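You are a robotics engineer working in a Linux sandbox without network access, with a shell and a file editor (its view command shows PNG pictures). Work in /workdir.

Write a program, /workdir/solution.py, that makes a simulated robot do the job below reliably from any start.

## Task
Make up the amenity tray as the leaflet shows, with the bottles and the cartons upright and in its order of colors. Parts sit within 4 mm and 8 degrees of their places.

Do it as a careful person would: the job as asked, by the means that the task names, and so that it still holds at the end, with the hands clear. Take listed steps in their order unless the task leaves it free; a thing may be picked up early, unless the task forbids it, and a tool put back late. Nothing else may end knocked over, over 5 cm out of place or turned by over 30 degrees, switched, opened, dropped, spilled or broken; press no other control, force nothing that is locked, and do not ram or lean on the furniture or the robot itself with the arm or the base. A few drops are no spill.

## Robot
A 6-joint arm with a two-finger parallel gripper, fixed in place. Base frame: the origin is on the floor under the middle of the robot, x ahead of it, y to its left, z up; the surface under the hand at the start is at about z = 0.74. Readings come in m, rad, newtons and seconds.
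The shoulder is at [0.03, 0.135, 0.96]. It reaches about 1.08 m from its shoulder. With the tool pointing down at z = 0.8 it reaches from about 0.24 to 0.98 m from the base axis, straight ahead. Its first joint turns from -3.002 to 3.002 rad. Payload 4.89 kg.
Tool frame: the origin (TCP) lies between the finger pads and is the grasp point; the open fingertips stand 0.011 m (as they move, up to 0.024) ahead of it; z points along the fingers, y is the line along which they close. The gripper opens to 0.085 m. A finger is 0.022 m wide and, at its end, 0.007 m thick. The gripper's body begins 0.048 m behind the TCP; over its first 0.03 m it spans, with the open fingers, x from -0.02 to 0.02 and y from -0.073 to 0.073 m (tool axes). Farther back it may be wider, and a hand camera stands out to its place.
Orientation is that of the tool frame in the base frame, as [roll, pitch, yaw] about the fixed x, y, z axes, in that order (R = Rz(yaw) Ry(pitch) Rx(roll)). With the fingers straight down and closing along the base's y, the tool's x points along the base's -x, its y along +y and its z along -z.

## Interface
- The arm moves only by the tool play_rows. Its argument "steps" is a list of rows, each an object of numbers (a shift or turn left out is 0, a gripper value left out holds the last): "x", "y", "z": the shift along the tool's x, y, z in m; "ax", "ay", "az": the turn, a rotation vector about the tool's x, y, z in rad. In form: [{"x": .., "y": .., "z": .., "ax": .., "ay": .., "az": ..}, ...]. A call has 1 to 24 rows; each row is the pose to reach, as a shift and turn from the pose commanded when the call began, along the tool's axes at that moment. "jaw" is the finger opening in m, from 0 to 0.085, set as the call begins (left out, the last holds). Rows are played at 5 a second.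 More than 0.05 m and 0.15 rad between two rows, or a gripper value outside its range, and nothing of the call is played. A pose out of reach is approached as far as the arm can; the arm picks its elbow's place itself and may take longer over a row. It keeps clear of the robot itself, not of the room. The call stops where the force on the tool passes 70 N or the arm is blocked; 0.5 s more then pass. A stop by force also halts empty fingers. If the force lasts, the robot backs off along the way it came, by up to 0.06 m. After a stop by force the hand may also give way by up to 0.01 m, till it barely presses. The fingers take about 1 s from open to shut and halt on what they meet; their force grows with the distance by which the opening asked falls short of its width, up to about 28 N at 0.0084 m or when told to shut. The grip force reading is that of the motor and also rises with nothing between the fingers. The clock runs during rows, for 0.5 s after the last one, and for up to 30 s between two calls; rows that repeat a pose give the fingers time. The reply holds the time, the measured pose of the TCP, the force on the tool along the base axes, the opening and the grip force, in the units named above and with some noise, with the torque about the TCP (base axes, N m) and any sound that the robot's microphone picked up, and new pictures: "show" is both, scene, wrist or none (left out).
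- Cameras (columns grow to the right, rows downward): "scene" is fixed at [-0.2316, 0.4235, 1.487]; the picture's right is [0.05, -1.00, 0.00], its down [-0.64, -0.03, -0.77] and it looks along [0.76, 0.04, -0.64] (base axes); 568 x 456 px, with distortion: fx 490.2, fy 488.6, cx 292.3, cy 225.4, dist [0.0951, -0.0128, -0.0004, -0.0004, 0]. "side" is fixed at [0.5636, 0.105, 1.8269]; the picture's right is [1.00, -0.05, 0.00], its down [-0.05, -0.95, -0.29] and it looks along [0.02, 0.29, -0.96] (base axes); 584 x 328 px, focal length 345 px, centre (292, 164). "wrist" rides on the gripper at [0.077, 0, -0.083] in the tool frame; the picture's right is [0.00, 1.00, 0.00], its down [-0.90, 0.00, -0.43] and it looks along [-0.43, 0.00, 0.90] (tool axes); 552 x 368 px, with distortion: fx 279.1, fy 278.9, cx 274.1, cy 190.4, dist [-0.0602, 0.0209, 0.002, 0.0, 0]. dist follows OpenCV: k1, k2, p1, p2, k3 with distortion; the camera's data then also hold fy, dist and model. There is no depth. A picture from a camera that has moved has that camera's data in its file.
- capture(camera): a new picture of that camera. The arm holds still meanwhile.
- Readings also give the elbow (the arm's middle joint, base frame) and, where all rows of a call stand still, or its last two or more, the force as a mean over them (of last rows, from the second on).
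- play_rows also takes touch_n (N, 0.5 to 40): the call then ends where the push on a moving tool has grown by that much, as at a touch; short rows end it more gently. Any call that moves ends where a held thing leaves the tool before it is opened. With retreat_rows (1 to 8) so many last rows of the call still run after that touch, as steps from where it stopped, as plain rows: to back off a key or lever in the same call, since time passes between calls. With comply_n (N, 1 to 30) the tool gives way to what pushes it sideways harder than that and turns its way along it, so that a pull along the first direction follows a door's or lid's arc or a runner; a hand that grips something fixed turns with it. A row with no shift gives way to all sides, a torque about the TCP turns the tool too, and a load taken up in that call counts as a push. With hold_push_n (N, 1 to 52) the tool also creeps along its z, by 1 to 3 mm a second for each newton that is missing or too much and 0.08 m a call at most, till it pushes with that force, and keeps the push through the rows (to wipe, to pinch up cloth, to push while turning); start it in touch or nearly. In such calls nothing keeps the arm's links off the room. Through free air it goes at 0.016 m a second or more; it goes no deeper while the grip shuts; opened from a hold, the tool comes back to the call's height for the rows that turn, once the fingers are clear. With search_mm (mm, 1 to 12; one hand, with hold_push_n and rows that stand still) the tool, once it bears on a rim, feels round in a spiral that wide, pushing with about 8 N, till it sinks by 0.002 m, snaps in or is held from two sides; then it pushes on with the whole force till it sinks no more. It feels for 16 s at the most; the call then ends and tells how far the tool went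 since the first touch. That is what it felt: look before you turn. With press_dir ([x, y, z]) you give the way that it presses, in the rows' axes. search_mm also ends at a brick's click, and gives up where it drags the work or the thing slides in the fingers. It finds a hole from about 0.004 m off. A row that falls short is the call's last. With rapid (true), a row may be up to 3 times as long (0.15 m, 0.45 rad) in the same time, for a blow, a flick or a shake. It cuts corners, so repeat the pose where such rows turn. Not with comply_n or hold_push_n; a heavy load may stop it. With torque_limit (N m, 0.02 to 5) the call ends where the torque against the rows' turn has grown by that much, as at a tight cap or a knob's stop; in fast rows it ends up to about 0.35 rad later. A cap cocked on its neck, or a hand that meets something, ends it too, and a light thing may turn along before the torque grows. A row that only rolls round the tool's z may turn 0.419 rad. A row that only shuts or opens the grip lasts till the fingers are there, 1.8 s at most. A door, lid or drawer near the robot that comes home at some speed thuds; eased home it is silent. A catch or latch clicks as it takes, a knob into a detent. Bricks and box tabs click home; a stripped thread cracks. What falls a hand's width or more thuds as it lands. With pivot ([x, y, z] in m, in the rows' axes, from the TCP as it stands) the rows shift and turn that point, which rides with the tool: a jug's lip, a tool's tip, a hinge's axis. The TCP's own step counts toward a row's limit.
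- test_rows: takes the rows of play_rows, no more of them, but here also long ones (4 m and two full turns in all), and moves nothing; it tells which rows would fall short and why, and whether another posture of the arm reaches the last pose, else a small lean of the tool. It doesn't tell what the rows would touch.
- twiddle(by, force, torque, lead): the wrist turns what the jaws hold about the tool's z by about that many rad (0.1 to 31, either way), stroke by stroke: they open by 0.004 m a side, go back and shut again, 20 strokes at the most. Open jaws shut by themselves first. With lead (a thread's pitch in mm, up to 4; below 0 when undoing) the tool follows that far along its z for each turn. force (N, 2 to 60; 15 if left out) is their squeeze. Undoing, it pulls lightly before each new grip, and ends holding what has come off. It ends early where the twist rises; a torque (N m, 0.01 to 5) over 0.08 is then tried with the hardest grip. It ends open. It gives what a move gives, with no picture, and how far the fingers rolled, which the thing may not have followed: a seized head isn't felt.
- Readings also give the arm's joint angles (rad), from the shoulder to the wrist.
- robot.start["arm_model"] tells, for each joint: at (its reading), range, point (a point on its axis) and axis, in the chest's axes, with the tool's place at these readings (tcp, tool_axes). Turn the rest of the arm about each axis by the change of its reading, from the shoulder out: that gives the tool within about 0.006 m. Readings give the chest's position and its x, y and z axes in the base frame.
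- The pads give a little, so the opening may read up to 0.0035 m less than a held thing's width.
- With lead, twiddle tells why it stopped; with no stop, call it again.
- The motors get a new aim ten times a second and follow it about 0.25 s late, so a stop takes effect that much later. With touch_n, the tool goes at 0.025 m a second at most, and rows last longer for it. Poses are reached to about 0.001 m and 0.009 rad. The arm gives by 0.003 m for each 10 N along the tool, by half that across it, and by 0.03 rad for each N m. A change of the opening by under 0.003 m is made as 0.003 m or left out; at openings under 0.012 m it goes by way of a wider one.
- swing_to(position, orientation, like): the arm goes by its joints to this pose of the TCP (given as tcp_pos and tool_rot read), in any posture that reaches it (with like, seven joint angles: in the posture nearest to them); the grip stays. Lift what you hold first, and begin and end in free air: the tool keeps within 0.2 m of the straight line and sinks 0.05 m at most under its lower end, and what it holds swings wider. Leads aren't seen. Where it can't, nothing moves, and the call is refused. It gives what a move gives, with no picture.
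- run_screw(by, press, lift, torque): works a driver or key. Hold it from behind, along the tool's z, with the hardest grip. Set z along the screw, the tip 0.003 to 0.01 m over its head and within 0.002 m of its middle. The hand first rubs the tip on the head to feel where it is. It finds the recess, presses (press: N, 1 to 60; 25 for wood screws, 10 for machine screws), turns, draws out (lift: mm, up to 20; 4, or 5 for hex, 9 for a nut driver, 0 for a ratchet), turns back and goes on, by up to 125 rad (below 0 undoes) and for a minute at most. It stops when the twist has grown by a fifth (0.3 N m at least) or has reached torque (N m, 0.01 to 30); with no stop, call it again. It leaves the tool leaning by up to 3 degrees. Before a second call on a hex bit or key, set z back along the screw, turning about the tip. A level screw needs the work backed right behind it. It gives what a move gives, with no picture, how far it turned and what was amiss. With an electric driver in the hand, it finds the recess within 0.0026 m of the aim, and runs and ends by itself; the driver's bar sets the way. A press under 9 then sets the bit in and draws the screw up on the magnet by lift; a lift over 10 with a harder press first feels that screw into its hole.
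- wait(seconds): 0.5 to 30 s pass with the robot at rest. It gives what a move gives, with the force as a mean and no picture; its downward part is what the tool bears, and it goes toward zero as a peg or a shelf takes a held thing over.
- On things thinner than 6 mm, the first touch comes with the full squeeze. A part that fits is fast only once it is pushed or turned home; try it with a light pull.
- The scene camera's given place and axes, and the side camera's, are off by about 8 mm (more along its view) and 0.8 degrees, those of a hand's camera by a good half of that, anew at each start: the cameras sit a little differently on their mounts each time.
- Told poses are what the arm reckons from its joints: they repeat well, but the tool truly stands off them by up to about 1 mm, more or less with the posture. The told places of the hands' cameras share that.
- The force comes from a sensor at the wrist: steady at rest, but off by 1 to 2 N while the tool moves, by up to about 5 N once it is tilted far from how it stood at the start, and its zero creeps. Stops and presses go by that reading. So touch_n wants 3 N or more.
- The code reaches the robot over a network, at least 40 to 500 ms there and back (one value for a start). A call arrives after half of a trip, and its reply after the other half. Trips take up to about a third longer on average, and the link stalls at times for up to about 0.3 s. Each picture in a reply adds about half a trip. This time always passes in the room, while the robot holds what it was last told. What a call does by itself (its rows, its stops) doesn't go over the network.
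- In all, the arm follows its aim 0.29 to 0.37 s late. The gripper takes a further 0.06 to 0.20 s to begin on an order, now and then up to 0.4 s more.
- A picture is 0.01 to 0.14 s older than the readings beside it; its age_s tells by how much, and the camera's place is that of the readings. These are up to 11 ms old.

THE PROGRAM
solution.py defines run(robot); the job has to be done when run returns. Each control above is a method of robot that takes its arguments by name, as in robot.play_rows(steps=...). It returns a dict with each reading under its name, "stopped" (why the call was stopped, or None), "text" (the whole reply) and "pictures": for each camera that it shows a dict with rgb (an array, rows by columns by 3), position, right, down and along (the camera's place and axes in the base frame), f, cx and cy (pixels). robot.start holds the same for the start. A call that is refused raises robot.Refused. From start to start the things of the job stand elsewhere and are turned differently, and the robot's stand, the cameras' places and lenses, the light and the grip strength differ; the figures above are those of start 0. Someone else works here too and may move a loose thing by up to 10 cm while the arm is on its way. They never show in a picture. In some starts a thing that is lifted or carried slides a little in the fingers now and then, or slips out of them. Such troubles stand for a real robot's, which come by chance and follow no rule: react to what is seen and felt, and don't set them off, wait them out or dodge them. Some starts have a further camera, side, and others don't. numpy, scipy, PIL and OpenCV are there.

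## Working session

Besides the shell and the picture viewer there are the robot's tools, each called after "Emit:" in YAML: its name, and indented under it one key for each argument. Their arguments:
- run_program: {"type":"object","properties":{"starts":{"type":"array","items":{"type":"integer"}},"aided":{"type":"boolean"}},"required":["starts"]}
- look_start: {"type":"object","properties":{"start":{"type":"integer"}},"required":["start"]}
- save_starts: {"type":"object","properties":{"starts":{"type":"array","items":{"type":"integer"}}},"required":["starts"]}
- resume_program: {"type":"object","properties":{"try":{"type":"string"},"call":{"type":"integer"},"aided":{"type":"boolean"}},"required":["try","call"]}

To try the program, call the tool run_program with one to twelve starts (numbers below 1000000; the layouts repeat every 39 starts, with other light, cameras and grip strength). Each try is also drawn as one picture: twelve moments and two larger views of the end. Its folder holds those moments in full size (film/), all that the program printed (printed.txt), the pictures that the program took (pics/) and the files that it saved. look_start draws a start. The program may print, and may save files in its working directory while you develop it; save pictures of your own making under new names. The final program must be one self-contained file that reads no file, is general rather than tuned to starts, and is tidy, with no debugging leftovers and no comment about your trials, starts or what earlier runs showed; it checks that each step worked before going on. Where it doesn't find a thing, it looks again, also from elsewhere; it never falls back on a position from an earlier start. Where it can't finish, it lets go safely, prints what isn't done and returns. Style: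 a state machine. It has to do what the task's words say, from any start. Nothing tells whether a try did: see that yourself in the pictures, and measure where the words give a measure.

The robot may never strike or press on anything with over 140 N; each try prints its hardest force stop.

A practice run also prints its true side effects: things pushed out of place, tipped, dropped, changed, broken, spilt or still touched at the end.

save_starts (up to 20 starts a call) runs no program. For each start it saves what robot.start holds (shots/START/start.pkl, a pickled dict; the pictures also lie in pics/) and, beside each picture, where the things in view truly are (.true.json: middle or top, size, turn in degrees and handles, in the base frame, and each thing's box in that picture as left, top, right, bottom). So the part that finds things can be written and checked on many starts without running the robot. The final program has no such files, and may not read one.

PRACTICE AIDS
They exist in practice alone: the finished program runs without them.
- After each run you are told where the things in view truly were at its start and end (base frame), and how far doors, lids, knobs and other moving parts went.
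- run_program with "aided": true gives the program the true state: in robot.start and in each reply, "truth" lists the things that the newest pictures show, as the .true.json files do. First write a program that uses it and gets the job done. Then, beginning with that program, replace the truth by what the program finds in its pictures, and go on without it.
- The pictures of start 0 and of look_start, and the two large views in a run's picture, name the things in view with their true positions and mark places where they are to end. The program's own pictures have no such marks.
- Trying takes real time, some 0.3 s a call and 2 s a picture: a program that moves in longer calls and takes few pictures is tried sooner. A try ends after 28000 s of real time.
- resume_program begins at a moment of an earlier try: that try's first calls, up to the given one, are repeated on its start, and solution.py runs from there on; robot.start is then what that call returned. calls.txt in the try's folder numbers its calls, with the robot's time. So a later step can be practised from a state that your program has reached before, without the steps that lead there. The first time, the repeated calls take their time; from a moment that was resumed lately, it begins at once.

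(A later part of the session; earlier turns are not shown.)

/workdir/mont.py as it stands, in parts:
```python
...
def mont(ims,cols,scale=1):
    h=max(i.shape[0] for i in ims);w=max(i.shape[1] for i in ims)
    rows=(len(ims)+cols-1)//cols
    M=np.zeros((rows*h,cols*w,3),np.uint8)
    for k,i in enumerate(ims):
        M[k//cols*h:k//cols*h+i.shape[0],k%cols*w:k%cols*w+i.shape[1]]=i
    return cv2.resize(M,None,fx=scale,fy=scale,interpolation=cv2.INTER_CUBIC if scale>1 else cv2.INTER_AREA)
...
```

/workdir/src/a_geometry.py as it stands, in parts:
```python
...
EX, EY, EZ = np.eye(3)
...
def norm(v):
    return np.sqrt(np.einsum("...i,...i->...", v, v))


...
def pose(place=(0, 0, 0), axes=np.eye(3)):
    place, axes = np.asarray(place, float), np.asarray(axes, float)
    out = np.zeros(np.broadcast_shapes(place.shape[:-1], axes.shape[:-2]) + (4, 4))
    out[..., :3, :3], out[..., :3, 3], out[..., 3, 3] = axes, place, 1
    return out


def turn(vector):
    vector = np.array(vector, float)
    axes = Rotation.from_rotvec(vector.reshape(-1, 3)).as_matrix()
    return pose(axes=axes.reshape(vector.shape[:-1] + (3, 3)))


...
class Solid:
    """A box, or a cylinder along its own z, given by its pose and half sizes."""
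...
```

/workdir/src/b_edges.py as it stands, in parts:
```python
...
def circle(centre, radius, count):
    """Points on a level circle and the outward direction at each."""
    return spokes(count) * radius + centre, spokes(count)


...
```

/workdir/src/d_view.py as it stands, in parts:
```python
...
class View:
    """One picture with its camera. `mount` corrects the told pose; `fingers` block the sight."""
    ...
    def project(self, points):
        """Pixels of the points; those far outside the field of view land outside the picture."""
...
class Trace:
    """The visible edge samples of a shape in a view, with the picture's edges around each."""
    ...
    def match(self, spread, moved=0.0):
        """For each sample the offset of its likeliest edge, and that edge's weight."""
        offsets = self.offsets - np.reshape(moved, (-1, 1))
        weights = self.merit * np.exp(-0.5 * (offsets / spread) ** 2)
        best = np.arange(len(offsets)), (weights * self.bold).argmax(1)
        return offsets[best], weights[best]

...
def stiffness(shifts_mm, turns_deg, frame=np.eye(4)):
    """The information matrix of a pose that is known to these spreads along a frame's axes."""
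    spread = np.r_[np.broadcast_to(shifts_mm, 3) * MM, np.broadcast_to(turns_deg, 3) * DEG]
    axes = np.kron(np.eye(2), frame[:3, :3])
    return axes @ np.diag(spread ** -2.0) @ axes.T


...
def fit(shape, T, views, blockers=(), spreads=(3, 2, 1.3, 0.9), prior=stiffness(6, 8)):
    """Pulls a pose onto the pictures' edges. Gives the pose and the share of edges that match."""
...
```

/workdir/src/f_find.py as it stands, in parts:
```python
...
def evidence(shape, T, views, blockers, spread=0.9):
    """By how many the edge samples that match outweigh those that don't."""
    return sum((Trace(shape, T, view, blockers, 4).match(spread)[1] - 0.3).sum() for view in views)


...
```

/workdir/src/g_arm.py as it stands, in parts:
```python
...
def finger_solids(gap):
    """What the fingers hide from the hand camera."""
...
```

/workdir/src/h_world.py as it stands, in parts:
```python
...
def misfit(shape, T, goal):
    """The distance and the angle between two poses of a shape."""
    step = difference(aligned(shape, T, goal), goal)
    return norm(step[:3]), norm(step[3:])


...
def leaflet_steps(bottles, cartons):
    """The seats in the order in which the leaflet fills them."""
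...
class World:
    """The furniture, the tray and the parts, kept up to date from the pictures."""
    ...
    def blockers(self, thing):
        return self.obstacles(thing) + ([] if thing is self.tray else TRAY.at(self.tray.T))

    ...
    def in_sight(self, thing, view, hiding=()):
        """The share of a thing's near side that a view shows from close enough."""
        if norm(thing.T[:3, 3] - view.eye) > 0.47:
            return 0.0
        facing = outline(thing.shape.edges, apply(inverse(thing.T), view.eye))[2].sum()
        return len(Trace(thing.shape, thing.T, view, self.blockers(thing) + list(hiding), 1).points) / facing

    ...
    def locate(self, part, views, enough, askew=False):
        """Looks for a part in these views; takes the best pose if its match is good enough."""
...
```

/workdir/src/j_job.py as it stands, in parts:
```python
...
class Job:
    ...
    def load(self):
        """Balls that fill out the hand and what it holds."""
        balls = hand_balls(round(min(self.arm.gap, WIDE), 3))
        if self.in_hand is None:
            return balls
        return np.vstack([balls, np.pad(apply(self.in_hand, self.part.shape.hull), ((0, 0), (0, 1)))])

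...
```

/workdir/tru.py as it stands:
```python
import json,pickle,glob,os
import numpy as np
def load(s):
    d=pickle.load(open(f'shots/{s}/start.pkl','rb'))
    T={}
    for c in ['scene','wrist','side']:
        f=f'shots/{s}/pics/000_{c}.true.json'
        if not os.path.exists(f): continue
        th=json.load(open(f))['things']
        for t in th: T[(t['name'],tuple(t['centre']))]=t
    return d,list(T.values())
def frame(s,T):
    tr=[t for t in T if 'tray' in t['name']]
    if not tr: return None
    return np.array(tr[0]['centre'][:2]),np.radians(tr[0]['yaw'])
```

```bash
cd /workdir && cat exp2.py; cut -c1-220 runs/009_start12/log.txt | grep -v STOP | head -70
```

```text
def leaflet_steps(b, c):
    out = []
    for shape, color, x in [(COVER, "white", 330), (SOAP, "lilac", -100), (SAUCER, "white", -380), (GLASS, "frosted", 60), (STAND, "bamboo", -240)] if _PICK[0] else [(CARTON, "blue", 330), (BOTTLE, "pink", -330),(SAUCER, "white", -100),(COVER, "white", 60)]:
        s = Seat(shape, color, (x, -200), -10, 0); s.offset = s.offset @ turn(EX * np.pi) @ turn(EZ * (np.pi/2 if shape in (SOAP,SAUCER) else 0)); s.attempts = ATTEMPTS - 5; out.append(s)
    return out
_PICK = [True]
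_chk = Job.check
def check(s):
    if s.lay_by is None:
        T = s.world.goal(s.seat); s.part.T = T
        LOG('FLIPVIEWS', s.part.name, len(s.arm.robot.calls), T[:3, 3].round(4).tolist())
        list(s.looks([(0, 0, 90, 5, .2), (0, 0, 150, 40, .25), (0, 0, 30, 35, .28)], T[:3, 3])); s.seat.attempts = 99
        return s.choose
    return _chk(s)
Job.check = check
_run = run
def run(robot):
    tr = [t for t in robot.start['truth'] if 'stand' in t['name']][0]
    _PICK[0] = tr['centre'][0] > .6
    if not _PICK[0]:
        for k in SQUEEZE: SQUEEZE[k] = .012
    _run(robot)
0 t43 find_tray>read_leaflet 
22 t49 read_leaflet>survey 
25 t95 survey>choose 
49 t95 plan>approach black carton at [ 289.   -70.7   33.     0.    -0.1 -179.9] w20 c0.5 tilt0 via [ 450. -270.   23.   -0.   -0.  105.]
49 t140 approach>grasp moved [-0.2  0.1 -0.  -0.  -0.  -0. ]
56 t146 grasp>lift gap 19.4 jaw 17.0 F [0.0, 7.8] f [ 0.5 -0.5 -0.2]
61 t158 line_up>set_down gap 19.4 inhand [ 0.2 -0.3  0.2  0.   0.  -0. ] tray [0. 0. 0.] q0.97
63 t163 set_down>release off [ 0.2 -0.   0.   0.  -0.3  0.3] f [0.5 0.3 0. ]
67 t173 check>choose misfit [ 0.5  0.  -0.  -0.   0.  -0.1]
71 t173 plan>choose  LOST ['glass cover']
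71 t197 search>choose glass cover #1 [397.8 -80.8   6.5  -0.1   0.1  98.8] moved 0.3 0.79 0.79
81 t197 plan>approach soap at [-251.8  -95.1   11.    -0.    -0.1 -143.4] w36 c0.9 tilt45 via [-450.  -270.    21.   -80.2   61.5   80.2]
81 t220 approach>grasp moved [-0.5  0.5 -0.  -0.  -0.   0.3]
89 t227 grasp>lift gap 36.0 jaw 32.0 F [0.0, 20.9] f [-0.9  1.5 -0.4]
94 t241 line_up>set_down gap 36.0 inhand [ 0.2  0.6  0.1 -0.   0.1  0. ] tray [0. 0. 0.] q0.93
96 t246 set_down>release off [ 0.1  0.  -0.3  0.1  0.2 -0.3] f [-0.1  0.9  0.7]
100 t258 check>choose misfit [ 0.4 -0.  -0.   0.  -0.  -0. ]
104 t258 plan>approach soap at [-450.  -269.6   21.   -58.1  -75.7  -58.1] w36 c0.9 tilt45
104 t280 approach>choose moved [-0.3  0.1 -0.   0.  -0.   0.1] LOST ['amber bottle']
113 t299 search>choose amber bottle #1 [-234.9   -4.6   44.5   -0.1    0.    77.9] moved 0.2 0.90 0.91
123 t299 plan>approach soap at [-450.1 -269.9   21.   -58.1  -75.7  -58.1] w36 c0.9 tilt45
123 t315 approach>choose moved [-0.1  0.  -0.   0.  -0.  -0. ] LOST ['amber bottle']
130 t335 search>choose amber bottle #1 [-234.9   -4.8   44.5   -0.1    0.    77.9] moved 0.1 0.89 0.89
140 t335 plan>approach soap at [-450.1 -270.    21.   -58.1  -75.7  -58.1] w36 c0.9 tilt45
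140 t353 approach>grasp moved [-0.3  0.1  0.  -0.  -0.  -0. ]
148 t360 grasp>lift gap 36.0 jaw 32.0 F [0.1, 20.7] f [ 2.1  1.5 -0.6]
  SOUND 152 ['heard: thud']
151 t367 carry NOWAY stopped in row 21: the held thing left the tool; the commanded pose is now the measured one
152 t370 recover>carry 
154 t376 line_up>carry gap 32.4 inhand [-24.8  -0.1  -3.5  -0.  -30.    0. ] tray [0. 0. 0.] q0.43
158 t387 line_up>carry gap 32.4 inhand [10.9 -0.   7.3 -0.  35.   0. ] tray [0. 0. 0.] q0.40
161 t394 line_up>carry gap 32.4 inhand [-16.3  -0.6 -12.4  -0.1  -9.8   0. ] tray [0. 0. 0.] q0.93
164 t399 line_up>set_down gap 32.4 inhand [-0.5 -0.2 -0.3 -0.   0.1 -0. ] tray [0. 0. 0.] q0.67
166 t404 set_down>release off [-0.3  0.1 -1.8 -0.2 -0.2  0. ] f [ 2.2  0.8 -0.7]
170 t416 check>choose  LOST ['soap']
174 t432 search>choose soap #1 [-252.  -202.9    1.    -0.    -0.1 -108.6] moved 209.1 0.94 0.94 0.94
183 t432 plan>approach soap at [-252.  -202.9    1.    -0.    -0.1 -108.6] w36 c0.9 tilt45 via [-450.  -270.    21.    58.1   75.7  -58.1]
183 t452 approach>grasp moved [ 0.5 -0.8  0.   0.   0.   0.2]
191 t459 grasp>lift gap 36.0 jaw 32.0 F [0.0, 20.5] f [ 0.3  1.7 -0.2]
197 t478 line_up>set_down gap 36.0 inhand [ 0.3  0.1 -0.  -0.  -0.2 -0. ] tray [0. 0. 0.] q0.92
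199 t483 set_down>release off [-0.5 -0.6 -1.3 -0.3 -0.1  0.2] f [2.8 1.  2.1]
203 t494 check>choose misfit [-0.  -0.7 -0.  -0.  -0.  -0.1]
207 t494 plan>approach saucer at [-378.1  -95.1    9.1   -0.1    0.1   94.9] w56 c1.1 tilt45 via [-250.  -229.9   32.   -58.1   75.7   58.1]
207 t519 approach>grasp moved [-0.1  0.   0.   0.  -0.  -0.1]
216 t526 grasp>lift gap 56.2 jaw 50.0 F [0.0, 21.6] f [1.3 1.1 0.4]
221 t539 line_up>set_down gap 56.2 inhand [-0.2  0.3 -0.4  0.1 -0.  -0. ] tray [0. 0. 0.] q0.90
223 t544 set_down>release off [-0.3  0.4 -0.2 -0.2  0.2 -0.1] f [2.  0.3 1.1]
227 t554 check>choose misfit [-0.4  0.4 -0.  -0.  -0.   0.1]
231 t554 plan>approach saucer at [-250.4 -230.3   32.   -58.2   75.7   58.2] w56 c1.1 tilt45
231 t570 approach>grasp moved [ 0.9 -0.2  0.  -0.  -0.   0.2]
239 t576 grasp>lift gap 56.2 jaw 50.0 F [0.0, 21.2] f [ 1.8  1.2 -1.1]
244 t590 line_up>set_down gap 56.2 inhand [ 0.2  0.6 -0.9  0.   0.8 -0. ] tray [0. 0. 0.] q0.97
246 t595 set_down>release off [ 0.5 -0.2 -0.2 -0.   0.   0.1] f [2.1 0.7 0.9]
FLIPVIEWS saucer 250 [0.3944, 0.4447, 0.7491]
260 t618 plan>approach glass at [230.  129.2  40.   -0.1   0.1 104.2] w54 c0.5 tilt45 via [-200.  -230.    17.    75.7  -58.1  -58.1]
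260 t640 approach>grasp moved [-0.3 -0.7  0.  -0.  -0.   0. ]
268 t646 grasp>lift gap 54.0 jaw 48.0 F [0.0, 21.1] f [-0.7  2.2 -1. ]
274 t665 line_up>set_down gap 54.0 inhand [-0.4 -0.   0.4  0.  -0.2 -0. ] tray [0. 0. 0.] q0.82
276 t670 set_down>release off [-0.4  0.1 -0.1 -0.1 -0.1 -0.2] f [-0.2  1.1 -0.2]
280 t681 check>choose  LOST ['glass']
284 t696 search>choose glass #1 [-201.9 -227.3   17.3   51.8   89.4   69.5] moved 0.9 0.56 0.56 0.67 0.67 0.70
293 t696 plan>approach glass at [305.3 142.   40.   -0.1   0.1  98.8] w54 c0.5 tilt45 via [ 300.  -230.    17.    41.8 -100.8 -100.8]
293 t719 approach>grasp moved [ 0.1 -1.   0.   0.  -0.  -0. ]
301 t726 grasp>lift gap 54.0 jaw 48.0 F [0.1, 21.1] f [-1.1  1.6 -1. ]
306 t741 line_up>set_down gap 54.0 inhand [-0.2 -0.4 -0.5  0.1  0.7 -0. ] tray [0. 0. 0.] q0.95
308 t746 set_down>release off [ 0.5 -0.1 -0.4  0.1  0.1  0.3] f [ 0.3  0.4 -0.3]
312 t756 check>choose misfit [-0.9  1.8 -0.  -0.  -0.   0.4]
316 t756 plan>approach glass at [ 298.2 -230.8   17.    57.3  -98.7 -110. ] w54 c0.9 tilt45
316 t772 approach>choose moved [ 0.1 -0.3  0.  -0.   0.   0.2] LOST ['glass cover', 'glass cover']
324 t792 search>choose glass cover #1 [236.1  13.3   6.5  -0.1   0.1  95.2] moved 0.5 0.76 0.77 0.92 0.92
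```

```bash
cd /workdir && cut -c1-200 runs/009_start12/log.txt | grep -v STOP | tail -n +71; echo ======; cut -c1-200 runs/009_start13/log.txt
```

```text
334 t792 plan>approach glass at [ 298.5 -230.7   17.    57.4  -98.5 -109.9] w54 c0.9 tilt45
334 t811 approach>choose moved [-0.2  0.1 -0.  -0.   0.  -0.3] LOST ['glass cover']
342 t830 search>choose glass cover #1 [397.9 -81.    6.5  -0.1   0.1 104.3] moved 0.9 0.79 0.79
352 t830 plan>approach glass at [ 298.4 -230.9   17.    57.2  -98.7 -110.1] w54 c0.9 tilt45
352 t848 approach>choose moved [ 0.3 -0.   0.   0.  -0.   0.1] LOST ['blue carton', 'glass cover', 'glass cover']
360 t868 search>choose blue carton #1 [390.1  83.   33.   -0.1   0.   75.1] moved 0.2 0.93 0.93 0.74 0.73 0.99 0.99
370 t868 plan>approach glass at [-201.9 -227.3   17.3   51.8   89.4   69.5] w54 c0.5 tilt50 via [-200.  -229.9   30.     0.     0.     0. ]
370 t894 approach>grasp moved [-0.   0.2  0.  -0.  -0.   0.9]
378 t900 grasp>lift gap 51.5 jaw 48.0 F [0.0, 6.1] f [4.6 1.3 0. ]
386 t931 line_up>set_down gap 51.5 inhand [ 0.1  0.7 -0.1 -0.   0.4  0. ] tray [0. 0. 0.] q0.78
388 t936 set_down>release off [ 0.  -0.1 -0.1  0.1  0.1  0.2] f [ 3.2  0.2 -1. ]
392 t947 check>choose  LOST ['glass']
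396 t964 search>choose glass #1 [-200.1 -232.1   30.1  178.3  -24.1    0.1] moved 3.2 0.79 0.80
405 t964 plan>approach glass at [-200.1 -232.1   30.1  178.3  -24.1    0.1] w54 c0.9 tilt45 via [-200.  -230.    17.    29.6  110.4  110.4]
405 t992 approach>grasp moved [-0.9 -0.2 -0.  -0.   0.   0. ]
413 t998 grasp>lift gap 54.4 jaw 48.0 F [0.1, 21.5] f [1.5 1.6 0.1]
420 t1024 line_up>carry gap 54.0 inhand [  5.2  -0.5   8.4  -0.1 -15.6  -0.1] tray [0. 0. 0.] q0.76
423 t1030 line_up>set_down gap 54.0 inhand [-0.3 -0.2 -0.2  0.   0.1  0. ] tray [0. 0. 0.] q0.82
425 t1035 set_down>release off [-0.5 -0.4 -0.8  0.  -0.3 -0. ] f [1.5 0.7 0.6]
429 t1045 check>choose  LOST ['glass']
433 t1062 search>choose glass #1 [-204.1 -227.9   14.6   -1.4  102.2   93.4] moved 2.1 0.75 0.76
442 t1062 plan>approach glass at [-204.1 -227.9   14.6   -1.4  102.2   93.4] w54 c0.5 tilt42 via [-200.  -229.9   30.     0.     0.     0. ]
442 t1084 approach>grasp moved [-0.8  0.3  0.   0.   0.   0. ]
449 t1090 grasp>lift gap 53.3 jaw 48.0 F [0.1, 21.4] f [ 3.2 -0.6 -0.1]
456 t1117 line_up>set_down gap 53.3 inhand [ 0.5 -0.1  0.3 -0.  -0.3  0. ] tray [0. 0. 0.] q0.84
458 t1122 set_down>release off [-0.5 -0.5 -0.2  0.2 -0.  -0.3] f [2.6 1.2 0.6]
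462 t1133 check>choose misfit [ 1.5 -0.7 -0.   0.   0.   0. ]
466 t1133 plan>approach glass at [-199.4 -228.4   30.    -0.     0.   -45.3] w54 c0.5 tilt0 via [-200.  -229.9   30.     0.     0.     0. ]
466 t1155 approach>grasp moved [ 0.3  0.5  0.  -0.  -0.  -0. ]
473 t1162 grasp>lift gap 54.4 jaw 48.0 F [0.1, 21.3] f [ 2.4 -1.6  0.1]
479 t1179 line_up>set_down gap 54.4 inhand [ 0.5  0.3 -0.3 -0.   0.   0. ] tray [0. 0. 0.] q0.98
481 t1184 set_down>release off [ 0.5  0.3  0.2 -0.1  0.3  0.1] f [ 1.3 -1.   0.9]
485 t1194 check>choose misfit [ 0.1  0.5  0.  -0.   0.   0. ]
489 t1194 plan>approach glass at [-200.5 -229.9   30.    -0.    -0.  -149.9] w54 c0.5 tilt0 via [-200.  -229.9   30.     0.     0.     0. ]
489 t1214 approach>grasp moved [ 0.2  0.2  0.  -0.  -0.  -0. ]
496 t1220 grasp>lift gap 53.6 jaw 48.0 F [0.2, 21.7] f [ 2.3 -0.4  0.3]
502 t1238 line_up>set_down gap 53.6 inhand [ 0.5 -0.3 -0.3  0.1 -0.  -0. ] tray [0. 0. 0.] q0.96
504 t1243 set_down>release off [-0.9 -0.2  0.3  0.1 -0.2  0.1] f [ 2.  -0.8  0.5]
508 t1252 check>choose misfit [-0.4  0.3  0.   0.  -0.   0. ]
512 t1268 inspect>finish 
521 t1271 finish>None 
END t1271 calls 522 real 931 cpu 110 mem 243
======
0 t39 find_tray>read_leaflet 
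22 t44 read_leaflet>survey 
25 t84 survey>choose 
49 t84 plan>approach blue carton at [365.1 -71.3  33.    0.1  -0.  179.8] w20 c0.5 tilt45 via [ 400.  -230.    12.  -110.4   29.6  110.4]
49 t129 approach>grasp moved [-0.2  0.5 -0.   0.   0.  -0.3]
58 t134 grasp>lift gap 19.5 jaw 8.0 F [0.0, 20.5] f [ 1.3 -0.7  1.4]
63 t147 line_up>set_down gap 19.5 inhand [-0.5  0.2  0.4 -0.  -0.2  0. ] tray [0. 0. 0.] q0.95
  STOP 67 row 6: touch [-1.   0.7  0. ]
65 t151 set_down>release off [ 0.5 -0.2 -0.5 -0.   0.  -0.3] f [-1.   0.7  0. ]
69 t162 check>choose misfit [ 0.3 -0.1 -0.   0.  -0.  -0.4]
73 t162 plan>approach blue carton at [ 400.3 -229.8   12.  -110.2   29.9  110.2] w20 c0.5 tilt45
73 t180 approach>grasp moved [-0.4  0.1 -0.  -0.  -0.  -0. ]
81 t185 grasp>lift gap 19.5 jaw 8.0 F [0.2, 21.0] f [ 1.4 -0.7  1.2]
87 t202 line_up>set_down gap 19.5 inhand [-0.6  0.3  0.2  0.  -0.6  0. ] tray [0. 0. 0.] q0.91
  STOP 91 row 6: touch [1.1 0.1 2.3]
89 t207 set_down>release off [ 0.1 -0.4  0.4 -0.2 -0.1 -0.2] f [1.1 0.1 2.3]
FLIPVIEWS blue carton 93 [0.6094, 0.0922, 0.7729]
103 t231 plan>approach pink bottle at [-256.    27.    44.5    0.     0.    35.8] w32 c1.1 tilt45 via [-450.  -270.     5.2   80.9   46.7   46.7]
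103 t256 approach>grasp moved [ 0.5  0.3  0.  -0.  -0.   0. ]
111 t261 grasp>lift gap 31.3 jaw 20.0 F [0.1, 20.4] f [-0.5  0.7 -0.4]
116 t275 line_up>set_down gap 31.3 inhand [-0.5  0.4 -0.7  0.2  0.1 -0.1] tray [0. 0. 0.] q0.83
  STOP 120 row 6: touch [1.5 0.4 1.9]
118 t279 set_down>release off [-0.1  0.3  0.8 -0.   0.2  0.4] f [1.5 0.4 1.9]
122 t289 check>choose misfit [0.8 0.2 0.  0.  0.  0.6]
126 t289 plan>approach pink bottle at [-449.6 -269.3    5.2   -0.7   93.4  -46.4] w32 c1.1 tilt45
126 t304 approach>grasp moved [ 0.9 -0.4  0.   0.   0.   0.1]
134 t309 grasp>lift gap 30.9 jaw 20.0 F [0.0, 20.3] f [-1.7  1.4 -0.8]
139 t322 line_up>set_down gap 30.9 inhand [-0.4  0.3  0.2  0.   1.   0. ] tray [0. 0. 0.] q0.82
141 t326 set_down>release off [ 0.1 -0.5 -1.   0.3  0.   0.2] f [ 1.1 -0.5  3.5]
FLIPVIEWS pink bottle 145 [0.1409, 0.557, 0.784]
156 t351 plan>approach saucer at [-362.2  -80.5    9.     0.     0.    67.9] w56 c1.1 tilt30 via [-150.  -230.    32.   -35.2   84.9   35.2]
156 t367 approach>grasp moved [ 0.2  0.2  0.   0.  -0.  -0.2]
163 t373 grasp>lift gap 56.1 jaw 50.0 F [0.1, 20.8] f [ 0.1  1.  -0.4]
168 t385 line_up>carry gap 56.1 inhand [ 0.7  0.2  2.6 -0.   0.7  0. ] tray [0. 0. 0.] q0.61
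171 t388 line_up>set_down gap 56.1 inhand [-0.3  0.   0.7  0.1  0.6  0.1] tray [0. 0. 0.] q0.66
  STOP 175 row 7: touch [0.4 0.  1.5]
173 t393 set_down>release off [-0.   0.1  0.4 -0.1  0.   0. ] f [0.4 0.  1.5]
177 t404 check>choose misfit [ 1.2  0.3  0.  -0.   0.   0.1]
181 t404 plan>approach saucer at [-149.4 -228.9   32.   -35.2   84.9   35.2] w56 c1.1 tilt45
181 t418 approach>choose moved [ 0.  -0.2 -0.  -0.   0.  -0.1] LOST ['soap']
189 t436 search>choose soap #1 [-237.   -43.    11.     0.    -0.   137.4] moved 0.3 0.74 0.74
199 t436 plan>approach saucer at [-149.2 -229.    32.   -35.1   84.9   35.1] w56 c1.1 tilt45
199 t451 approach>choose moved [-0.  -0.1 -0.  -0.   0.   0. ] LOST ['soap']
207 t469 search>choose soap #1 [-236.9  -42.9   11.     0.    -0.   137.1] moved 0.1 0.76 0.76
217 t469 plan>approach saucer at [-149.2 -229.1   32.   -35.1   84.9   35.1] w56 c1.1 tilt45
217 t484 approach>choose moved [-0.2  0.2 -0.  -0.  -0.  -0.1] LOST ['amber bottle']
225 t503 search>choose amber bottle #1 [  81.5 -132.2   44.5    0.     0.    44.7] moved 0.7 0.74 0.74
235 t503 plan>approach saucer at [-149.4 -229.1   32.   -35.1   85.    35.1] w56 c1.1 tilt45
235 t518 approach>choose moved [-0.  0. -0. -0.  0.  0.] LOST ['soap']
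243 t536 search>choose soap #1 [-236.9  -42.9   11.     0.    -0.   137.3] moved 0.0 0.75 0.75
253 t536 plan>approach amber bottle at [  81.5 -132.2   44.5    0.     0.    44.7] w32 c0.5 tilt0 via [  50.  -230.    34.5    0.     0.     0. ]
253 t567 approach>grasp moved [ 0.1  0.3 -0.  -0.   0.  -0. ]
260 t572 grasp>lift gap 31.3 jaw 20.0 F [0.0, 20.4] f [-0.5  0.9  1.2]
265 t583 line_up>set_down gap 31.3 inhand [-1.  -0.4  0.5  0.3  0.9 -0. ] tray [0. 0. 0.] q0.69
267 t588 set_down>release off [-0.2 -0.5  0.3  0.   0.3 -0. ] f [-0.2  0.5  2.9]
271 t596 check>choose misfit [-0.8 -0.6 -0.   0.   0.  -0. ]
275 t596 plan>approach amber bottle at [  49.9 -231.    34.5   -0.     0.   -15. ] w32 c0.5 tilt0 via [  50.  -230.    34.5    0.     0.     0. ]
275 t624 approach>grasp moved [-0.2 -0.2 -0.   0.   0.  -0. ]
283 t629 grasp>lift gap 31.3 jaw 20.0 F [0.0, 21.1] f [-0.1  1.   0.5]
291 t658 line_up>set_down gap 31.3 inhand [-0.8  0.2  0.2  0.2  0.5 -0. ] tray [0. 0. 0.] q0.74
  STOP 295 row 6: touch [-0.3  0.9  0.5]
293 t662 set_down>release off [ 0.7  0.2  0.  -0.4  0.2 -0. ] f [-0.3  0.9  0.5]
297 t671 check>choose misfit [ 0.   0.1 -0.   0.   0.  -0. ]
301 t671 plan>approach amber bottle at [  50.  -229.9   34.5    0.     0.   134.9] w32 c0.5 tilt0 via [  50.  -230.    34.5    0.     0.     0. ]
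301 t698 approach>grasp moved [ 0.1 -0.7 -0.   0.  -0.   0. ]
309 t702 grasp>lift gap 31.3 jaw 20.0 F [0.2, 21.2] f [-0.4  1.   0.1]
313 t707 line_up>set_down gap 31.3 inhand [-0.6  0.8  0.1  0.1  0.5 -0. ] tray [0. 0. 0.] q0.74
  STOP 317 row 7: touch [0.  1.2 0.8]
315 t712 set_down>release off [ 0.3  0.1  0.1  0.1 -0.  -0.1] f [0.  1.2 0.8]
319 t720 check>choose misfit [ 0.2  0.3 -0.  -0.  -0.   0. ]
323 t720 plan>approach amber bottle at [  50.  -229.7   34.5   -0.     0.   135.3] w32 c0.5 tilt0 via [  50.  -230.    34.5    0.     0.     0. ]
323 t742 approach>grasp moved [ 0.  -0.3 -0.   0.  -0.   0. ]
330 t747 grasp>lift gap 31.3 jaw 20.0 F [0.0, 20.7] f [0.1 1.2 0.5]
335 t758 line_up>set_down gap 31.3 inhand [-0.5 -0.   0.2  0.   0.6 -0. ] tray [0. 0. 0.] q0.69
  STOP 339 row 6: touch [-0.1  1.1  0.7]
337 t762 set_down>release off [-0.4  0.6 -0.1  0.1  0.3 -0.3] f [-0.1  1.1  0.7]
341 t771 check>choose misfit [-0.7  1.  -0.   0.  -0.   0. ]
345 t771 plan>approach amber bottle at [  48.8 -229.8   34.5   -0.     0.  -165.3] w32 c0.5 tilt0 via [  50.  -230.    34.5    0.     0.     0. ]
345 t799 approach>grasp moved [-0.1  0.6 -0.  -0.   0.  -0. ]
353 t804 grasp>lift gap 30.9 jaw 20.0 F [0.0, 20.3] f [0.1 0.6 0.4]
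359 t823 line_up>set_down gap 30.9 inhand [-0.9  0.  -0.3  0.1  0.6 -0. ] tray [0. 0. 0.] q0.67
  STOP 363 row 7: touch [0.  1.1 0.1]
361 t828 set_down>release off [ 0.2 -0.3 -0.   0.4  0.   0.1] f [0.  1.1 0.1]
365 t836 check>choose misfit [ 0.  -0.1 -0.  -0.   0.  -0. ]
369 t849 inspect>finish 
378 t852 finish>None 
END t852 calls 379 real 651 cpu 115 mem 304
```

```bash
cd /workdir && cat sv.py mont.py m1.py | head -120; ls runs/009_start12/pics | head -5; ls runs/009_start12/pics | wc -l; head -5 runs/009_start12/calls.txt
```

```text
import glob,pickle
for f in sorted(glob.glob('src/*.py')): exec(compile(open(f).read(),f,'exec'))
from mont import mont
import tru
np.set_printoptions(precision=2,suppress=True,linewidth=180)
SV={int(f.split('start')[1].split('/')[0]):f for f in sorted(glob.glob('runs/00[567]*/survey.pkl'))}
def survey(s):
    d=pickle.load(open(SV[s],'rb'))
    mk=lambda p:View(p,d['mount'],[x.at(p['tool']) for x in finger_solids(WIDE)])
    return d['tray'],[mk(p) for p in d['cal'] if p],mk(d['leaf']),[mk(p) for p in d['sur'] if p]
import cv2,numpy as np,sys
def mont(ims,cols,scale=1):
    h=max(i.shape[0] for i in ims);w=max(i.shape[1] for i in ims)
    rows=(len(ims)+cols-1)//cols
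    M=np.zeros((rows*h,cols*w,3),np.uint8)
    for k,i in enumerate(ims):
        M[k//cols*h:k//cols*h+i.shape[0],k%cols*w:k%cols*w+i.shape[1]]=i
    return cv2.resize(M,None,fx=scale,fy=scale,interpolation=cv2.INTER_CUBIC if scale>1 else cv2.INTER_AREA)
if __name__=='__main__':
    out,cols,scale=sys.argv[1],int(sys.argv[2]),float(sys.argv[3])
    ims=[]
    for f in sys.argv[4:]:
        i=cv2.imread(f); cv2.putText(i,f[-32:],(3,12),0,0.4,(0,255,255),1); ims.append(i)
    cv2.imwrite(out,mont(ims,cols,scale))
for f in ['a_geometry','b_edges','d_view']: exec(open(f'src/{f}.py').read())
import pickle
from mont import mont
from types import SimpleNamespace as NS
np.set_printoptions(precision=2,suppress=True,linewidth=180)
def tip(gap): return 11+np.sqrt(57.5**2-(37-(85.4-gap/MM)/2)**2)-44
def fing(gap):
    t=tip(gap);g=gap/2/MM
    return [b for s in (1,-1) for b in [box((-13,13),(s*(g-2),s*(g+10)),(t-40,t+2)),box((-15,15),(s*(g+3),s*(g+20)),(t-50,t-15)),box((-22,22),(s*(g-2),s*(g+35)),(t-75,t-36))]]
def mk(l,mount=np.eye(4)):
    tool=pose(l['tcp_pos'],Rotation.from_euler('xyz',l['tool_rot']).as_matrix())
    return View(l['pictures']['wrist'],mount,[s.at(tool) for s in fing(l['finger_gap'])])
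def draw(v,items,scale=2,blockers=(),crop=None):
    im=cv2.resize(np.uint8(np.clip(v.image[...,::-1]*(0.8+0.6*v.clear[...,None])+20*(1-v.clear[...,None]),0,255)),None,fx=scale,fy=scale,interpolation=cv2.INTER_CUBIC)
    for sh,T in items:
        t=Trace(sh,T,v,blockers,3); o,w=t.match(0.9)
        for p,ww in zip(t.pixels,w):
            cv2.circle(im,tuple(np.int32(((p+.5)*scale-.5)*16)),16,(0,255,0) if ww>.4 else (0,0,255),-1,cv2.LINE_AA,4)
    if crop:
        c=(v.project(items[0][1][:3,3])*scale); im=cv2.getRectSubPix(im,(crop,crop),tuple(map(float,np.round(c))))
    return im
def trayshape(p):
    z=p['z']
    L=[rectangle((p['lx'],p['ly'],z),(p['ll'],p['lw']),(24,8)),rectangle((p['sx'],p['sy'],z),(p['sl'],p['sw']),(12,8))]
    L+=[circle((p[k],p['gy'],z),p['gr'],28) for k in('g1','g2')]
    L+=[rectangle((p[k],p['cy'],z),(p['cl'],p['cw']),(7,4)) for k in('c1','c2','c3')]
    e=[pocket_edges(l,p['w'],p['d']) for l in L]
    P,o=rectangle((0,0,24),(p['L'],p['W']),(30,18)); r=p['r']
    e.append(edge_rows(P-(o+EZ)*r,np.cross(EZ,o),EZ,o,r,False))
    P,o=rectangle((0,0,z),(p['Li'],p['Wi']),(30,18))
    e.append(edge_rows(P,np.cross(EZ,o),-o,-o,rise=-WARM))
    e.append(edge_rows(P+EZ*(24-z-r)+o*r,np.cross(EZ,o),-o,EZ,r,False))
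    return NS(edges=np.vstack(e),solids=[box((-165,165),(-95,95),(0,z))])
def joint(VV,shape,p,keys,T,mount,its=8,spread=1.0,fixmount=False,prior=stiffness(1e3,1e3),blockers=(),quiet=False):
    E=np.zeros((len(VV),6));T0=T;p0=dict(p)
    for it in range(its):
        n=12+len(keys)+6*len(VV);H=np.zeros((n,n));g=np.zeros(n);sh=shape(p);rr=[];ww=[]
        for i,v in enumerate(VV):
            v.remount(mount@nudged(np.eye(4),E[i]));t=Trace(sh,T,v,blockers,4);o,w=t.match(spread*(1.8 if it<2 else 1));rr.append(np.sqrt((w*o*o).sum()/w.sum()));ww.append(w.mean())
            J=np.zeros((len(o),n));Jc=-t.jacobian(v.eye)@np.kron(np.eye(2),v.T[:3,:3]);J[:,:6]=Jc;J[:,6:12]=t.jacobian(T[:3,3]);b=12+len(keys)+6*i;J[:,b:b+6]=Jc
            for j,k in enumerate(keys):
                P=apply(T,outline(shape({**p,k:p[k]+.01}).edges,apply(inverse(T),v.eye))[0][t.index]);J[:,12+j]=np.clip(dot(P-t.points,t.gain)/.01,-5,5)
            H+=J.T*w@J;g+=J.T*w@o;S=stiffness(.3,.04);H[b:b+6,b:b+6]+=S;g[b:b+6]-=S@E[i]
        if fixmount: H[:6,:6]+=np.eye(6)*1e14
        H[6:12,6:12]+=prior;g[6:12]-=prior@difference(T,T0)
        for j,k in enumerate(keys): H[12+j,12+j]+=.3; g[12+j]-=.3*(p[k]-p0[k])
        d=np.linalg.solve(H,g);mount=mount@nudged(np.eye(4),d[:6]);T=nudged(T,d[6:12]);E+=d[12+len(keys):].reshape(-1,6)
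        for j,k in enumerate(keys):p[k]+=d[12+j]
    if not quiet: print('rms',np.array(rr),'\nw',np.array(ww));print({k:round(float(v),2) for k,v in p.items()})
    return mount,T,E
st,log=pickle.load(open('runs/004_start12/log.pkl','rb'))
TT=pose([.595,.065,.75])@turn(-EZ*90*DEG)
000_scene.json
000_scene.png
000_side.json
000_side.png
000_wrist.json
244
1 0.3 s capture
2 1.0 s capture
3 2.7 s wait
4 3.1 s capture
5 9.1 s play_rows
```

```bash
cd /workdir && ls runs/009_start12/pics | grep png | head -12 | tr '\n' ' '; ls runs/009_start12/pics | grep png | tail -3; python -c "
import pickle
st,calls,snap=pickle.load(open('runs/009_start12/rec.pkl','rb'))
c=[i for i,x in enumerate(calls) if x[0]=='capture']
print(len(c),c[:8]); print(calls[c[3]][2]['text']); print(calls[c[3]][2].keys())
"
```

```text
000_scene.png 000_side.png 000_wrist.png 001_scene.png 002_side.png 004_wrist.png 008_wrist.png 012_wrist.png 016_wrist.png 020_wrist.png 024_wrist.png 028_wrist.png 571_wrist.png
574_wrist.png
577_wrist.png
119 [0, 1, 3, 6, 9, 12, 15, 18]
taken
dict_keys(['stopped', 'text', 'taken', 'truth', 'pictures'])
```

```bash
cd /workdir && cat > rec.py <<'EOF'
# load a dev run: R=Run('runs/009_start12'); R.view(call_index), R.views(c0,c1), R.world(call)
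from sv import *
import os
class Run:
    def __init__(s,d):
        if not os.path.isdir(d): d=sorted(glob.glob(f'runs/{d}'))[-1]
        s.d=d; s.start,s.calls,s.snap=pickle.load(open(d+'/rec.pkl','rb'))
        fs=sorted([f for f in glob.glob(d+'/pics/*.png') if not os.path.basename(f).startswith('000_')],key=lambda f:int(os.path.basename(f).split('_')[0]))
        s.caps=[i for i,c in enumerate(s.calls) if c[0]=='capture']; s.file=dict(zip(s.caps,fs))
        s.mount,s.balance=s.snap[-1]['mount'],s.snap[-1]['balance']
    def reading(s,i):
        while not(s.calls[i][2] and 'tcp_pos' in s.calls[i][2]): i-=1
        r=s.calls[i][2]; return pose(r['tcp_pos'],Rotation.from_euler('xyz',r['tool_rot']).as_matrix()),r['finger_gap']
    def view(s,i):
        (n,p),=s.calls[i][2]['pictures'].items(); p={**p,'rgb':cv2.imread(s.file[i])[...,::-1]}
        if n!='wrist': return View(p)
        T,g=s.reading(i); v=View(p,s.mount,[x.at(T) for x in finger_solids(g)],s.balance); v.tool=T; v.i=i; return v
    def views(s,a,b): return [s.view(i) for i in s.caps if a<=i<b]
    def at(s,c0,name=None):
        k=[k for k,x in enumerate(s.snap) if x['c0']==c0 and (x['c1']>c0 if name is None else x['name']==name)][0]; return k
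    def world(s,k):
        x=s.snap[k]; W=World(); W.room=x['room']; W.tray.T=x['tray']; W.leaflet=[Solid(*l) for l in x['leaflet']]
        W.seats=leaflet_steps(['amber','white','green','pink'],['blue','orange','black'])
        for p,T in zip(W.parts,x['parts']): p.T=T
        return W
def draw(v,items,scale=2,blockers=(),crop=None,gain=1.4):
    im=cv2.resize(np.uint8(np.clip(v.image[...,::-1]*(0.8+(gain-.8)*v.clear[...,None])+20*(1-v.clear[...,None]),0,255)),None,fx=scale,fy=scale,interpolation=cv2.INTER_CUBIC)
    for sh,T in items:
        if sh is None: continue
        t=Trace(sh,T,v,blockers,3); o,w=t.match(0.9)
        for p,ww in zip(t.pixels,w):
            cv2.circle(im,tuple(np.int32(((p+.5)*scale-.5)*16)),16,(0,255,0) if ww>.4 else (0,0,255),-1,cv2.LINE_AA,4)
    if crop:
        c=(v.project(items[0][1][:3,3])*scale); im=cv2.getRectSubPix(im,(crop,crop),tuple(map(float,np.round(c))))
    return im
def part(W,name,k=0): return [p for p in W.parts if p.name==name][k]
EOF
cat > t1.py <<'EOF'
from rec import *
ims=[]
for d,c,name in [('009_start12',104,'amber bottle'),('009_start12',316,'glass cover'),('009_start12',352,'blue carton'),('009_start13',181,'soap'),('009_start13',217,'amber bottle')]:
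    R=Run(d); k=R.at(c); W=R.world(k-1); x=R.snap[k]
    for p,T in zip(W.parts,x['parts']):
        if T is None and p.name==name:
            v=R.views(x['c0'],x['c1'])[-1]
            T2,sh=fit(p.shape,p.T,[v],W.blockers(p),prior=stiffness((3, 3, 0.2), (0.3, 0.3, 5)))
            print(name,round(W.in_sight(p,v),2),round(sh,2),misfit(p.shape,T2,p.T),norm(p.T[:3,3]-v.eye))
            ims.append(draw(v,[(p.shape,p.T)],4,W.blockers(p),360))
cv2.imwrite('v/a.png',mont(ims,3))
ims=[]
for d,c,P in [('009_start12',250,[0.3944, 0.4447, 0.7491]),('009_start13',93,[0.6094, 0.0922, 0.7729]),('009_start13',145,[0.1409, 0.557, 0.784])]:
    R=Run(d)
    for v in R.views(c,c+11)[:3]: ims.append(draw(v,[(None,pose(P))],2,(),300))
R=Run('009_start12');x=R.snap[R.at(396)]
for v in R.views(396,405)[:3]: ims.append(draw(v,[(None,x['parts'][x['part']])],2,(),300))
cv2.imwrite('v/b.png',mont(ims,6,.8))
EOF
python t1.py
```

```text
amber bottle 0.81 0.82 (np.float64(0.003294835490412839), np.float64(0.0034686832261180147)) 0.46561806420614205
glass cover 0.57 0.84 (np.float64(0.004315070890622609), np.float64(0.0018357991921180566)) 0.3847747596992709
glass cover 0.57 0.86 (np.float64(0.0036349789285223437), np.float64(0.003689999942792637)) 0.2557938371441156
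blue carton 0.52 0.85 (np.float64(0.003924774196530987), np.float64(0.034092621601429694)) 0.4147251019490348
soap 0.97 0.84 (np.float64(0.0033890921176482312), np.float64(0.019694736549237892)) 0.3064965675988623
amber bottle 0.87 0.8 (np.float64(0.0030127703059151566), np.float64(0.0008583153353005923)) 0.3986858522718605
```

View /workdir/v/a.png

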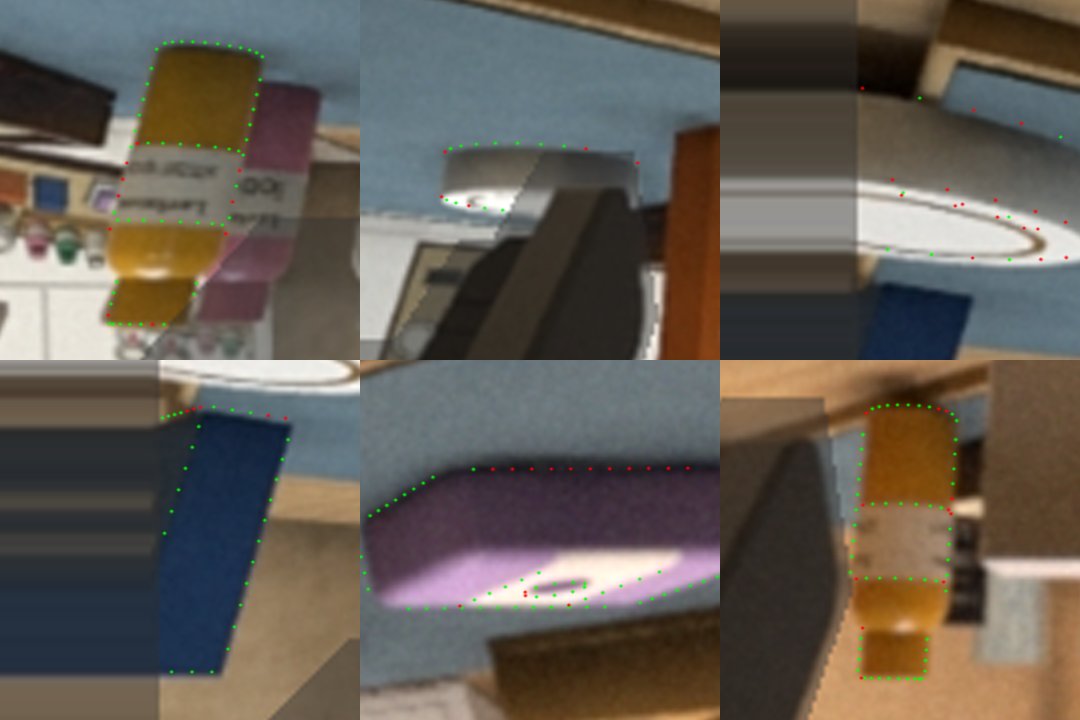

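View /workdir/v/b.png

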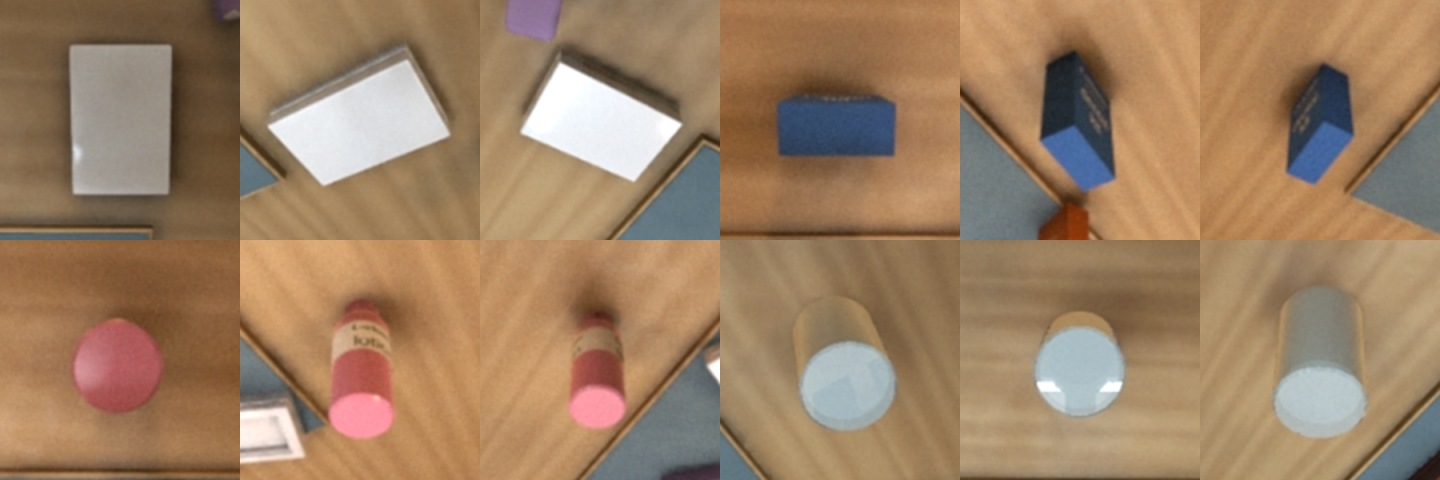

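```bash
cd /workdir && grep -h -B2 "grasp>lift" runs/008_start1*/log.txt | grep -v approach\> | grep -v '^--' | paste - - | awk '{print $4,$5; for(i=1;i<=NF;i++) if($i=="gap") print $(i+1),$(i+3),$(i+6)}' | paste - - | sort | uniq | head -40
cat > t1.py <<'EOF'
from rec import *
for d,c,P,name in [('009_start12',250,[0.3944, 0.4447, 0.7491],'saucer'),('009_start13',93,[0.6094, 0.0922, 0.7729],'blue carton'),('009_start13',145,[0.1409, 0.557, 0.784],'pink bottle')]:
    R=Run(d); k=max(k for k,x in enumerate(R.snap) if x['c0']<c); W=R.world(k); p=part(W,name); p.T=None
    V=R.views(c,c+11)[:3]; W.locate(p,V,.3); print(name,p.T[2,2],p.T[:3,3]-P)
    for f in (np.eye(4),turn(EX*np.pi)):
        T,s=fit(p.shape,p.T@f,V,W.blockers(p),(2,1.3,.9)); print('   ',T[2,2].round(),round(s,2),round(evidence(p.shape,T,V,W.blockers(p))))
R=Run('009_start12');k=R.at(284);x=R.snap[k];W=R.world(k);p=W.parts[x['part']];V=R.views(284,293);ims=[]
for f in (np.eye(4),turn(EX*np.pi)):
    T,s=fit(p.shape,p.T@f,V,W.blockers(p),(2,1.3,.9)); print('   ',T[:3,2],round(s,2),round(evidence(p.shape,T,V,W.blockers(p))))
    ims+=[draw(v,[(p.shape,T)],3,(),380) for v in V]
cv2.imwrite('v/a.png',mont(ims,3))
EOF
python t1.py
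```

```text
amber bottle	31.3 26.0 12.1]
amber bottle	31.3 26.0 13.3]
black carton	19.4 17.0 7.9]
black carton	19.5 17.0 7.9]
blue carton	19.4 17.0 8.4]
blue carton	19.5 17.0 7.5]
bottle stand	46.0 40.0 21.1]
bottle stand	46.1 40.0 21.5]
glass at	53.6 48.0 20.1]
glass at	53.6 48.0 21.4]
glass at	54.0 48.0 19.2]
glass at	54.0 48.0 21.1]
glass at	54.4 48.0 21.3]
glass cover	58.7 56.5 4.5]
glass cover	58.7 56.5 5.1]
glass cover	59.0 56.5 5.3]
glass cover	59.2 56.5 3.9]
glass cover	60.1 56.5 6.0]
green bottle	31.3 26.0 12.6]
green bottle	31.3 26.0 13.3]
orange carton	19.4 17.0 7.7]
orange carton	19.5 17.0 7.8]
pink bottle	30.9 26.0 12.4]
pink bottle	31.0 26.0 13.3]
saucer at	56.1 50.0 20.3]
saucer at	56.1 50.0 20.6]
saucer at	56.2 50.0 21.0]
soap at	35.9 30.0 20.4]
soap at	36.0 30.0 21.4]
white bottle	31.3 26.0 12.1]
white bottle	31.3 26.0 13.5]
saucer -1.0 [0. 0. 0.]
    -1.0 0.89 95
    1.0 0.57 69
blue carton -0.9999999999999999 [ 0. -0.  0.]
    -1.0 0.84 110
    1.0 0.84 110
pink bottle -0.9999999999999997 [-0. -0.  0.]
    -1.0 0.69 65
    1.0 0.38 16
    [ 0.29 -0.95 -0.07] 0.68 48
    [-0.25  0.97  0.01] 0.57 46
```

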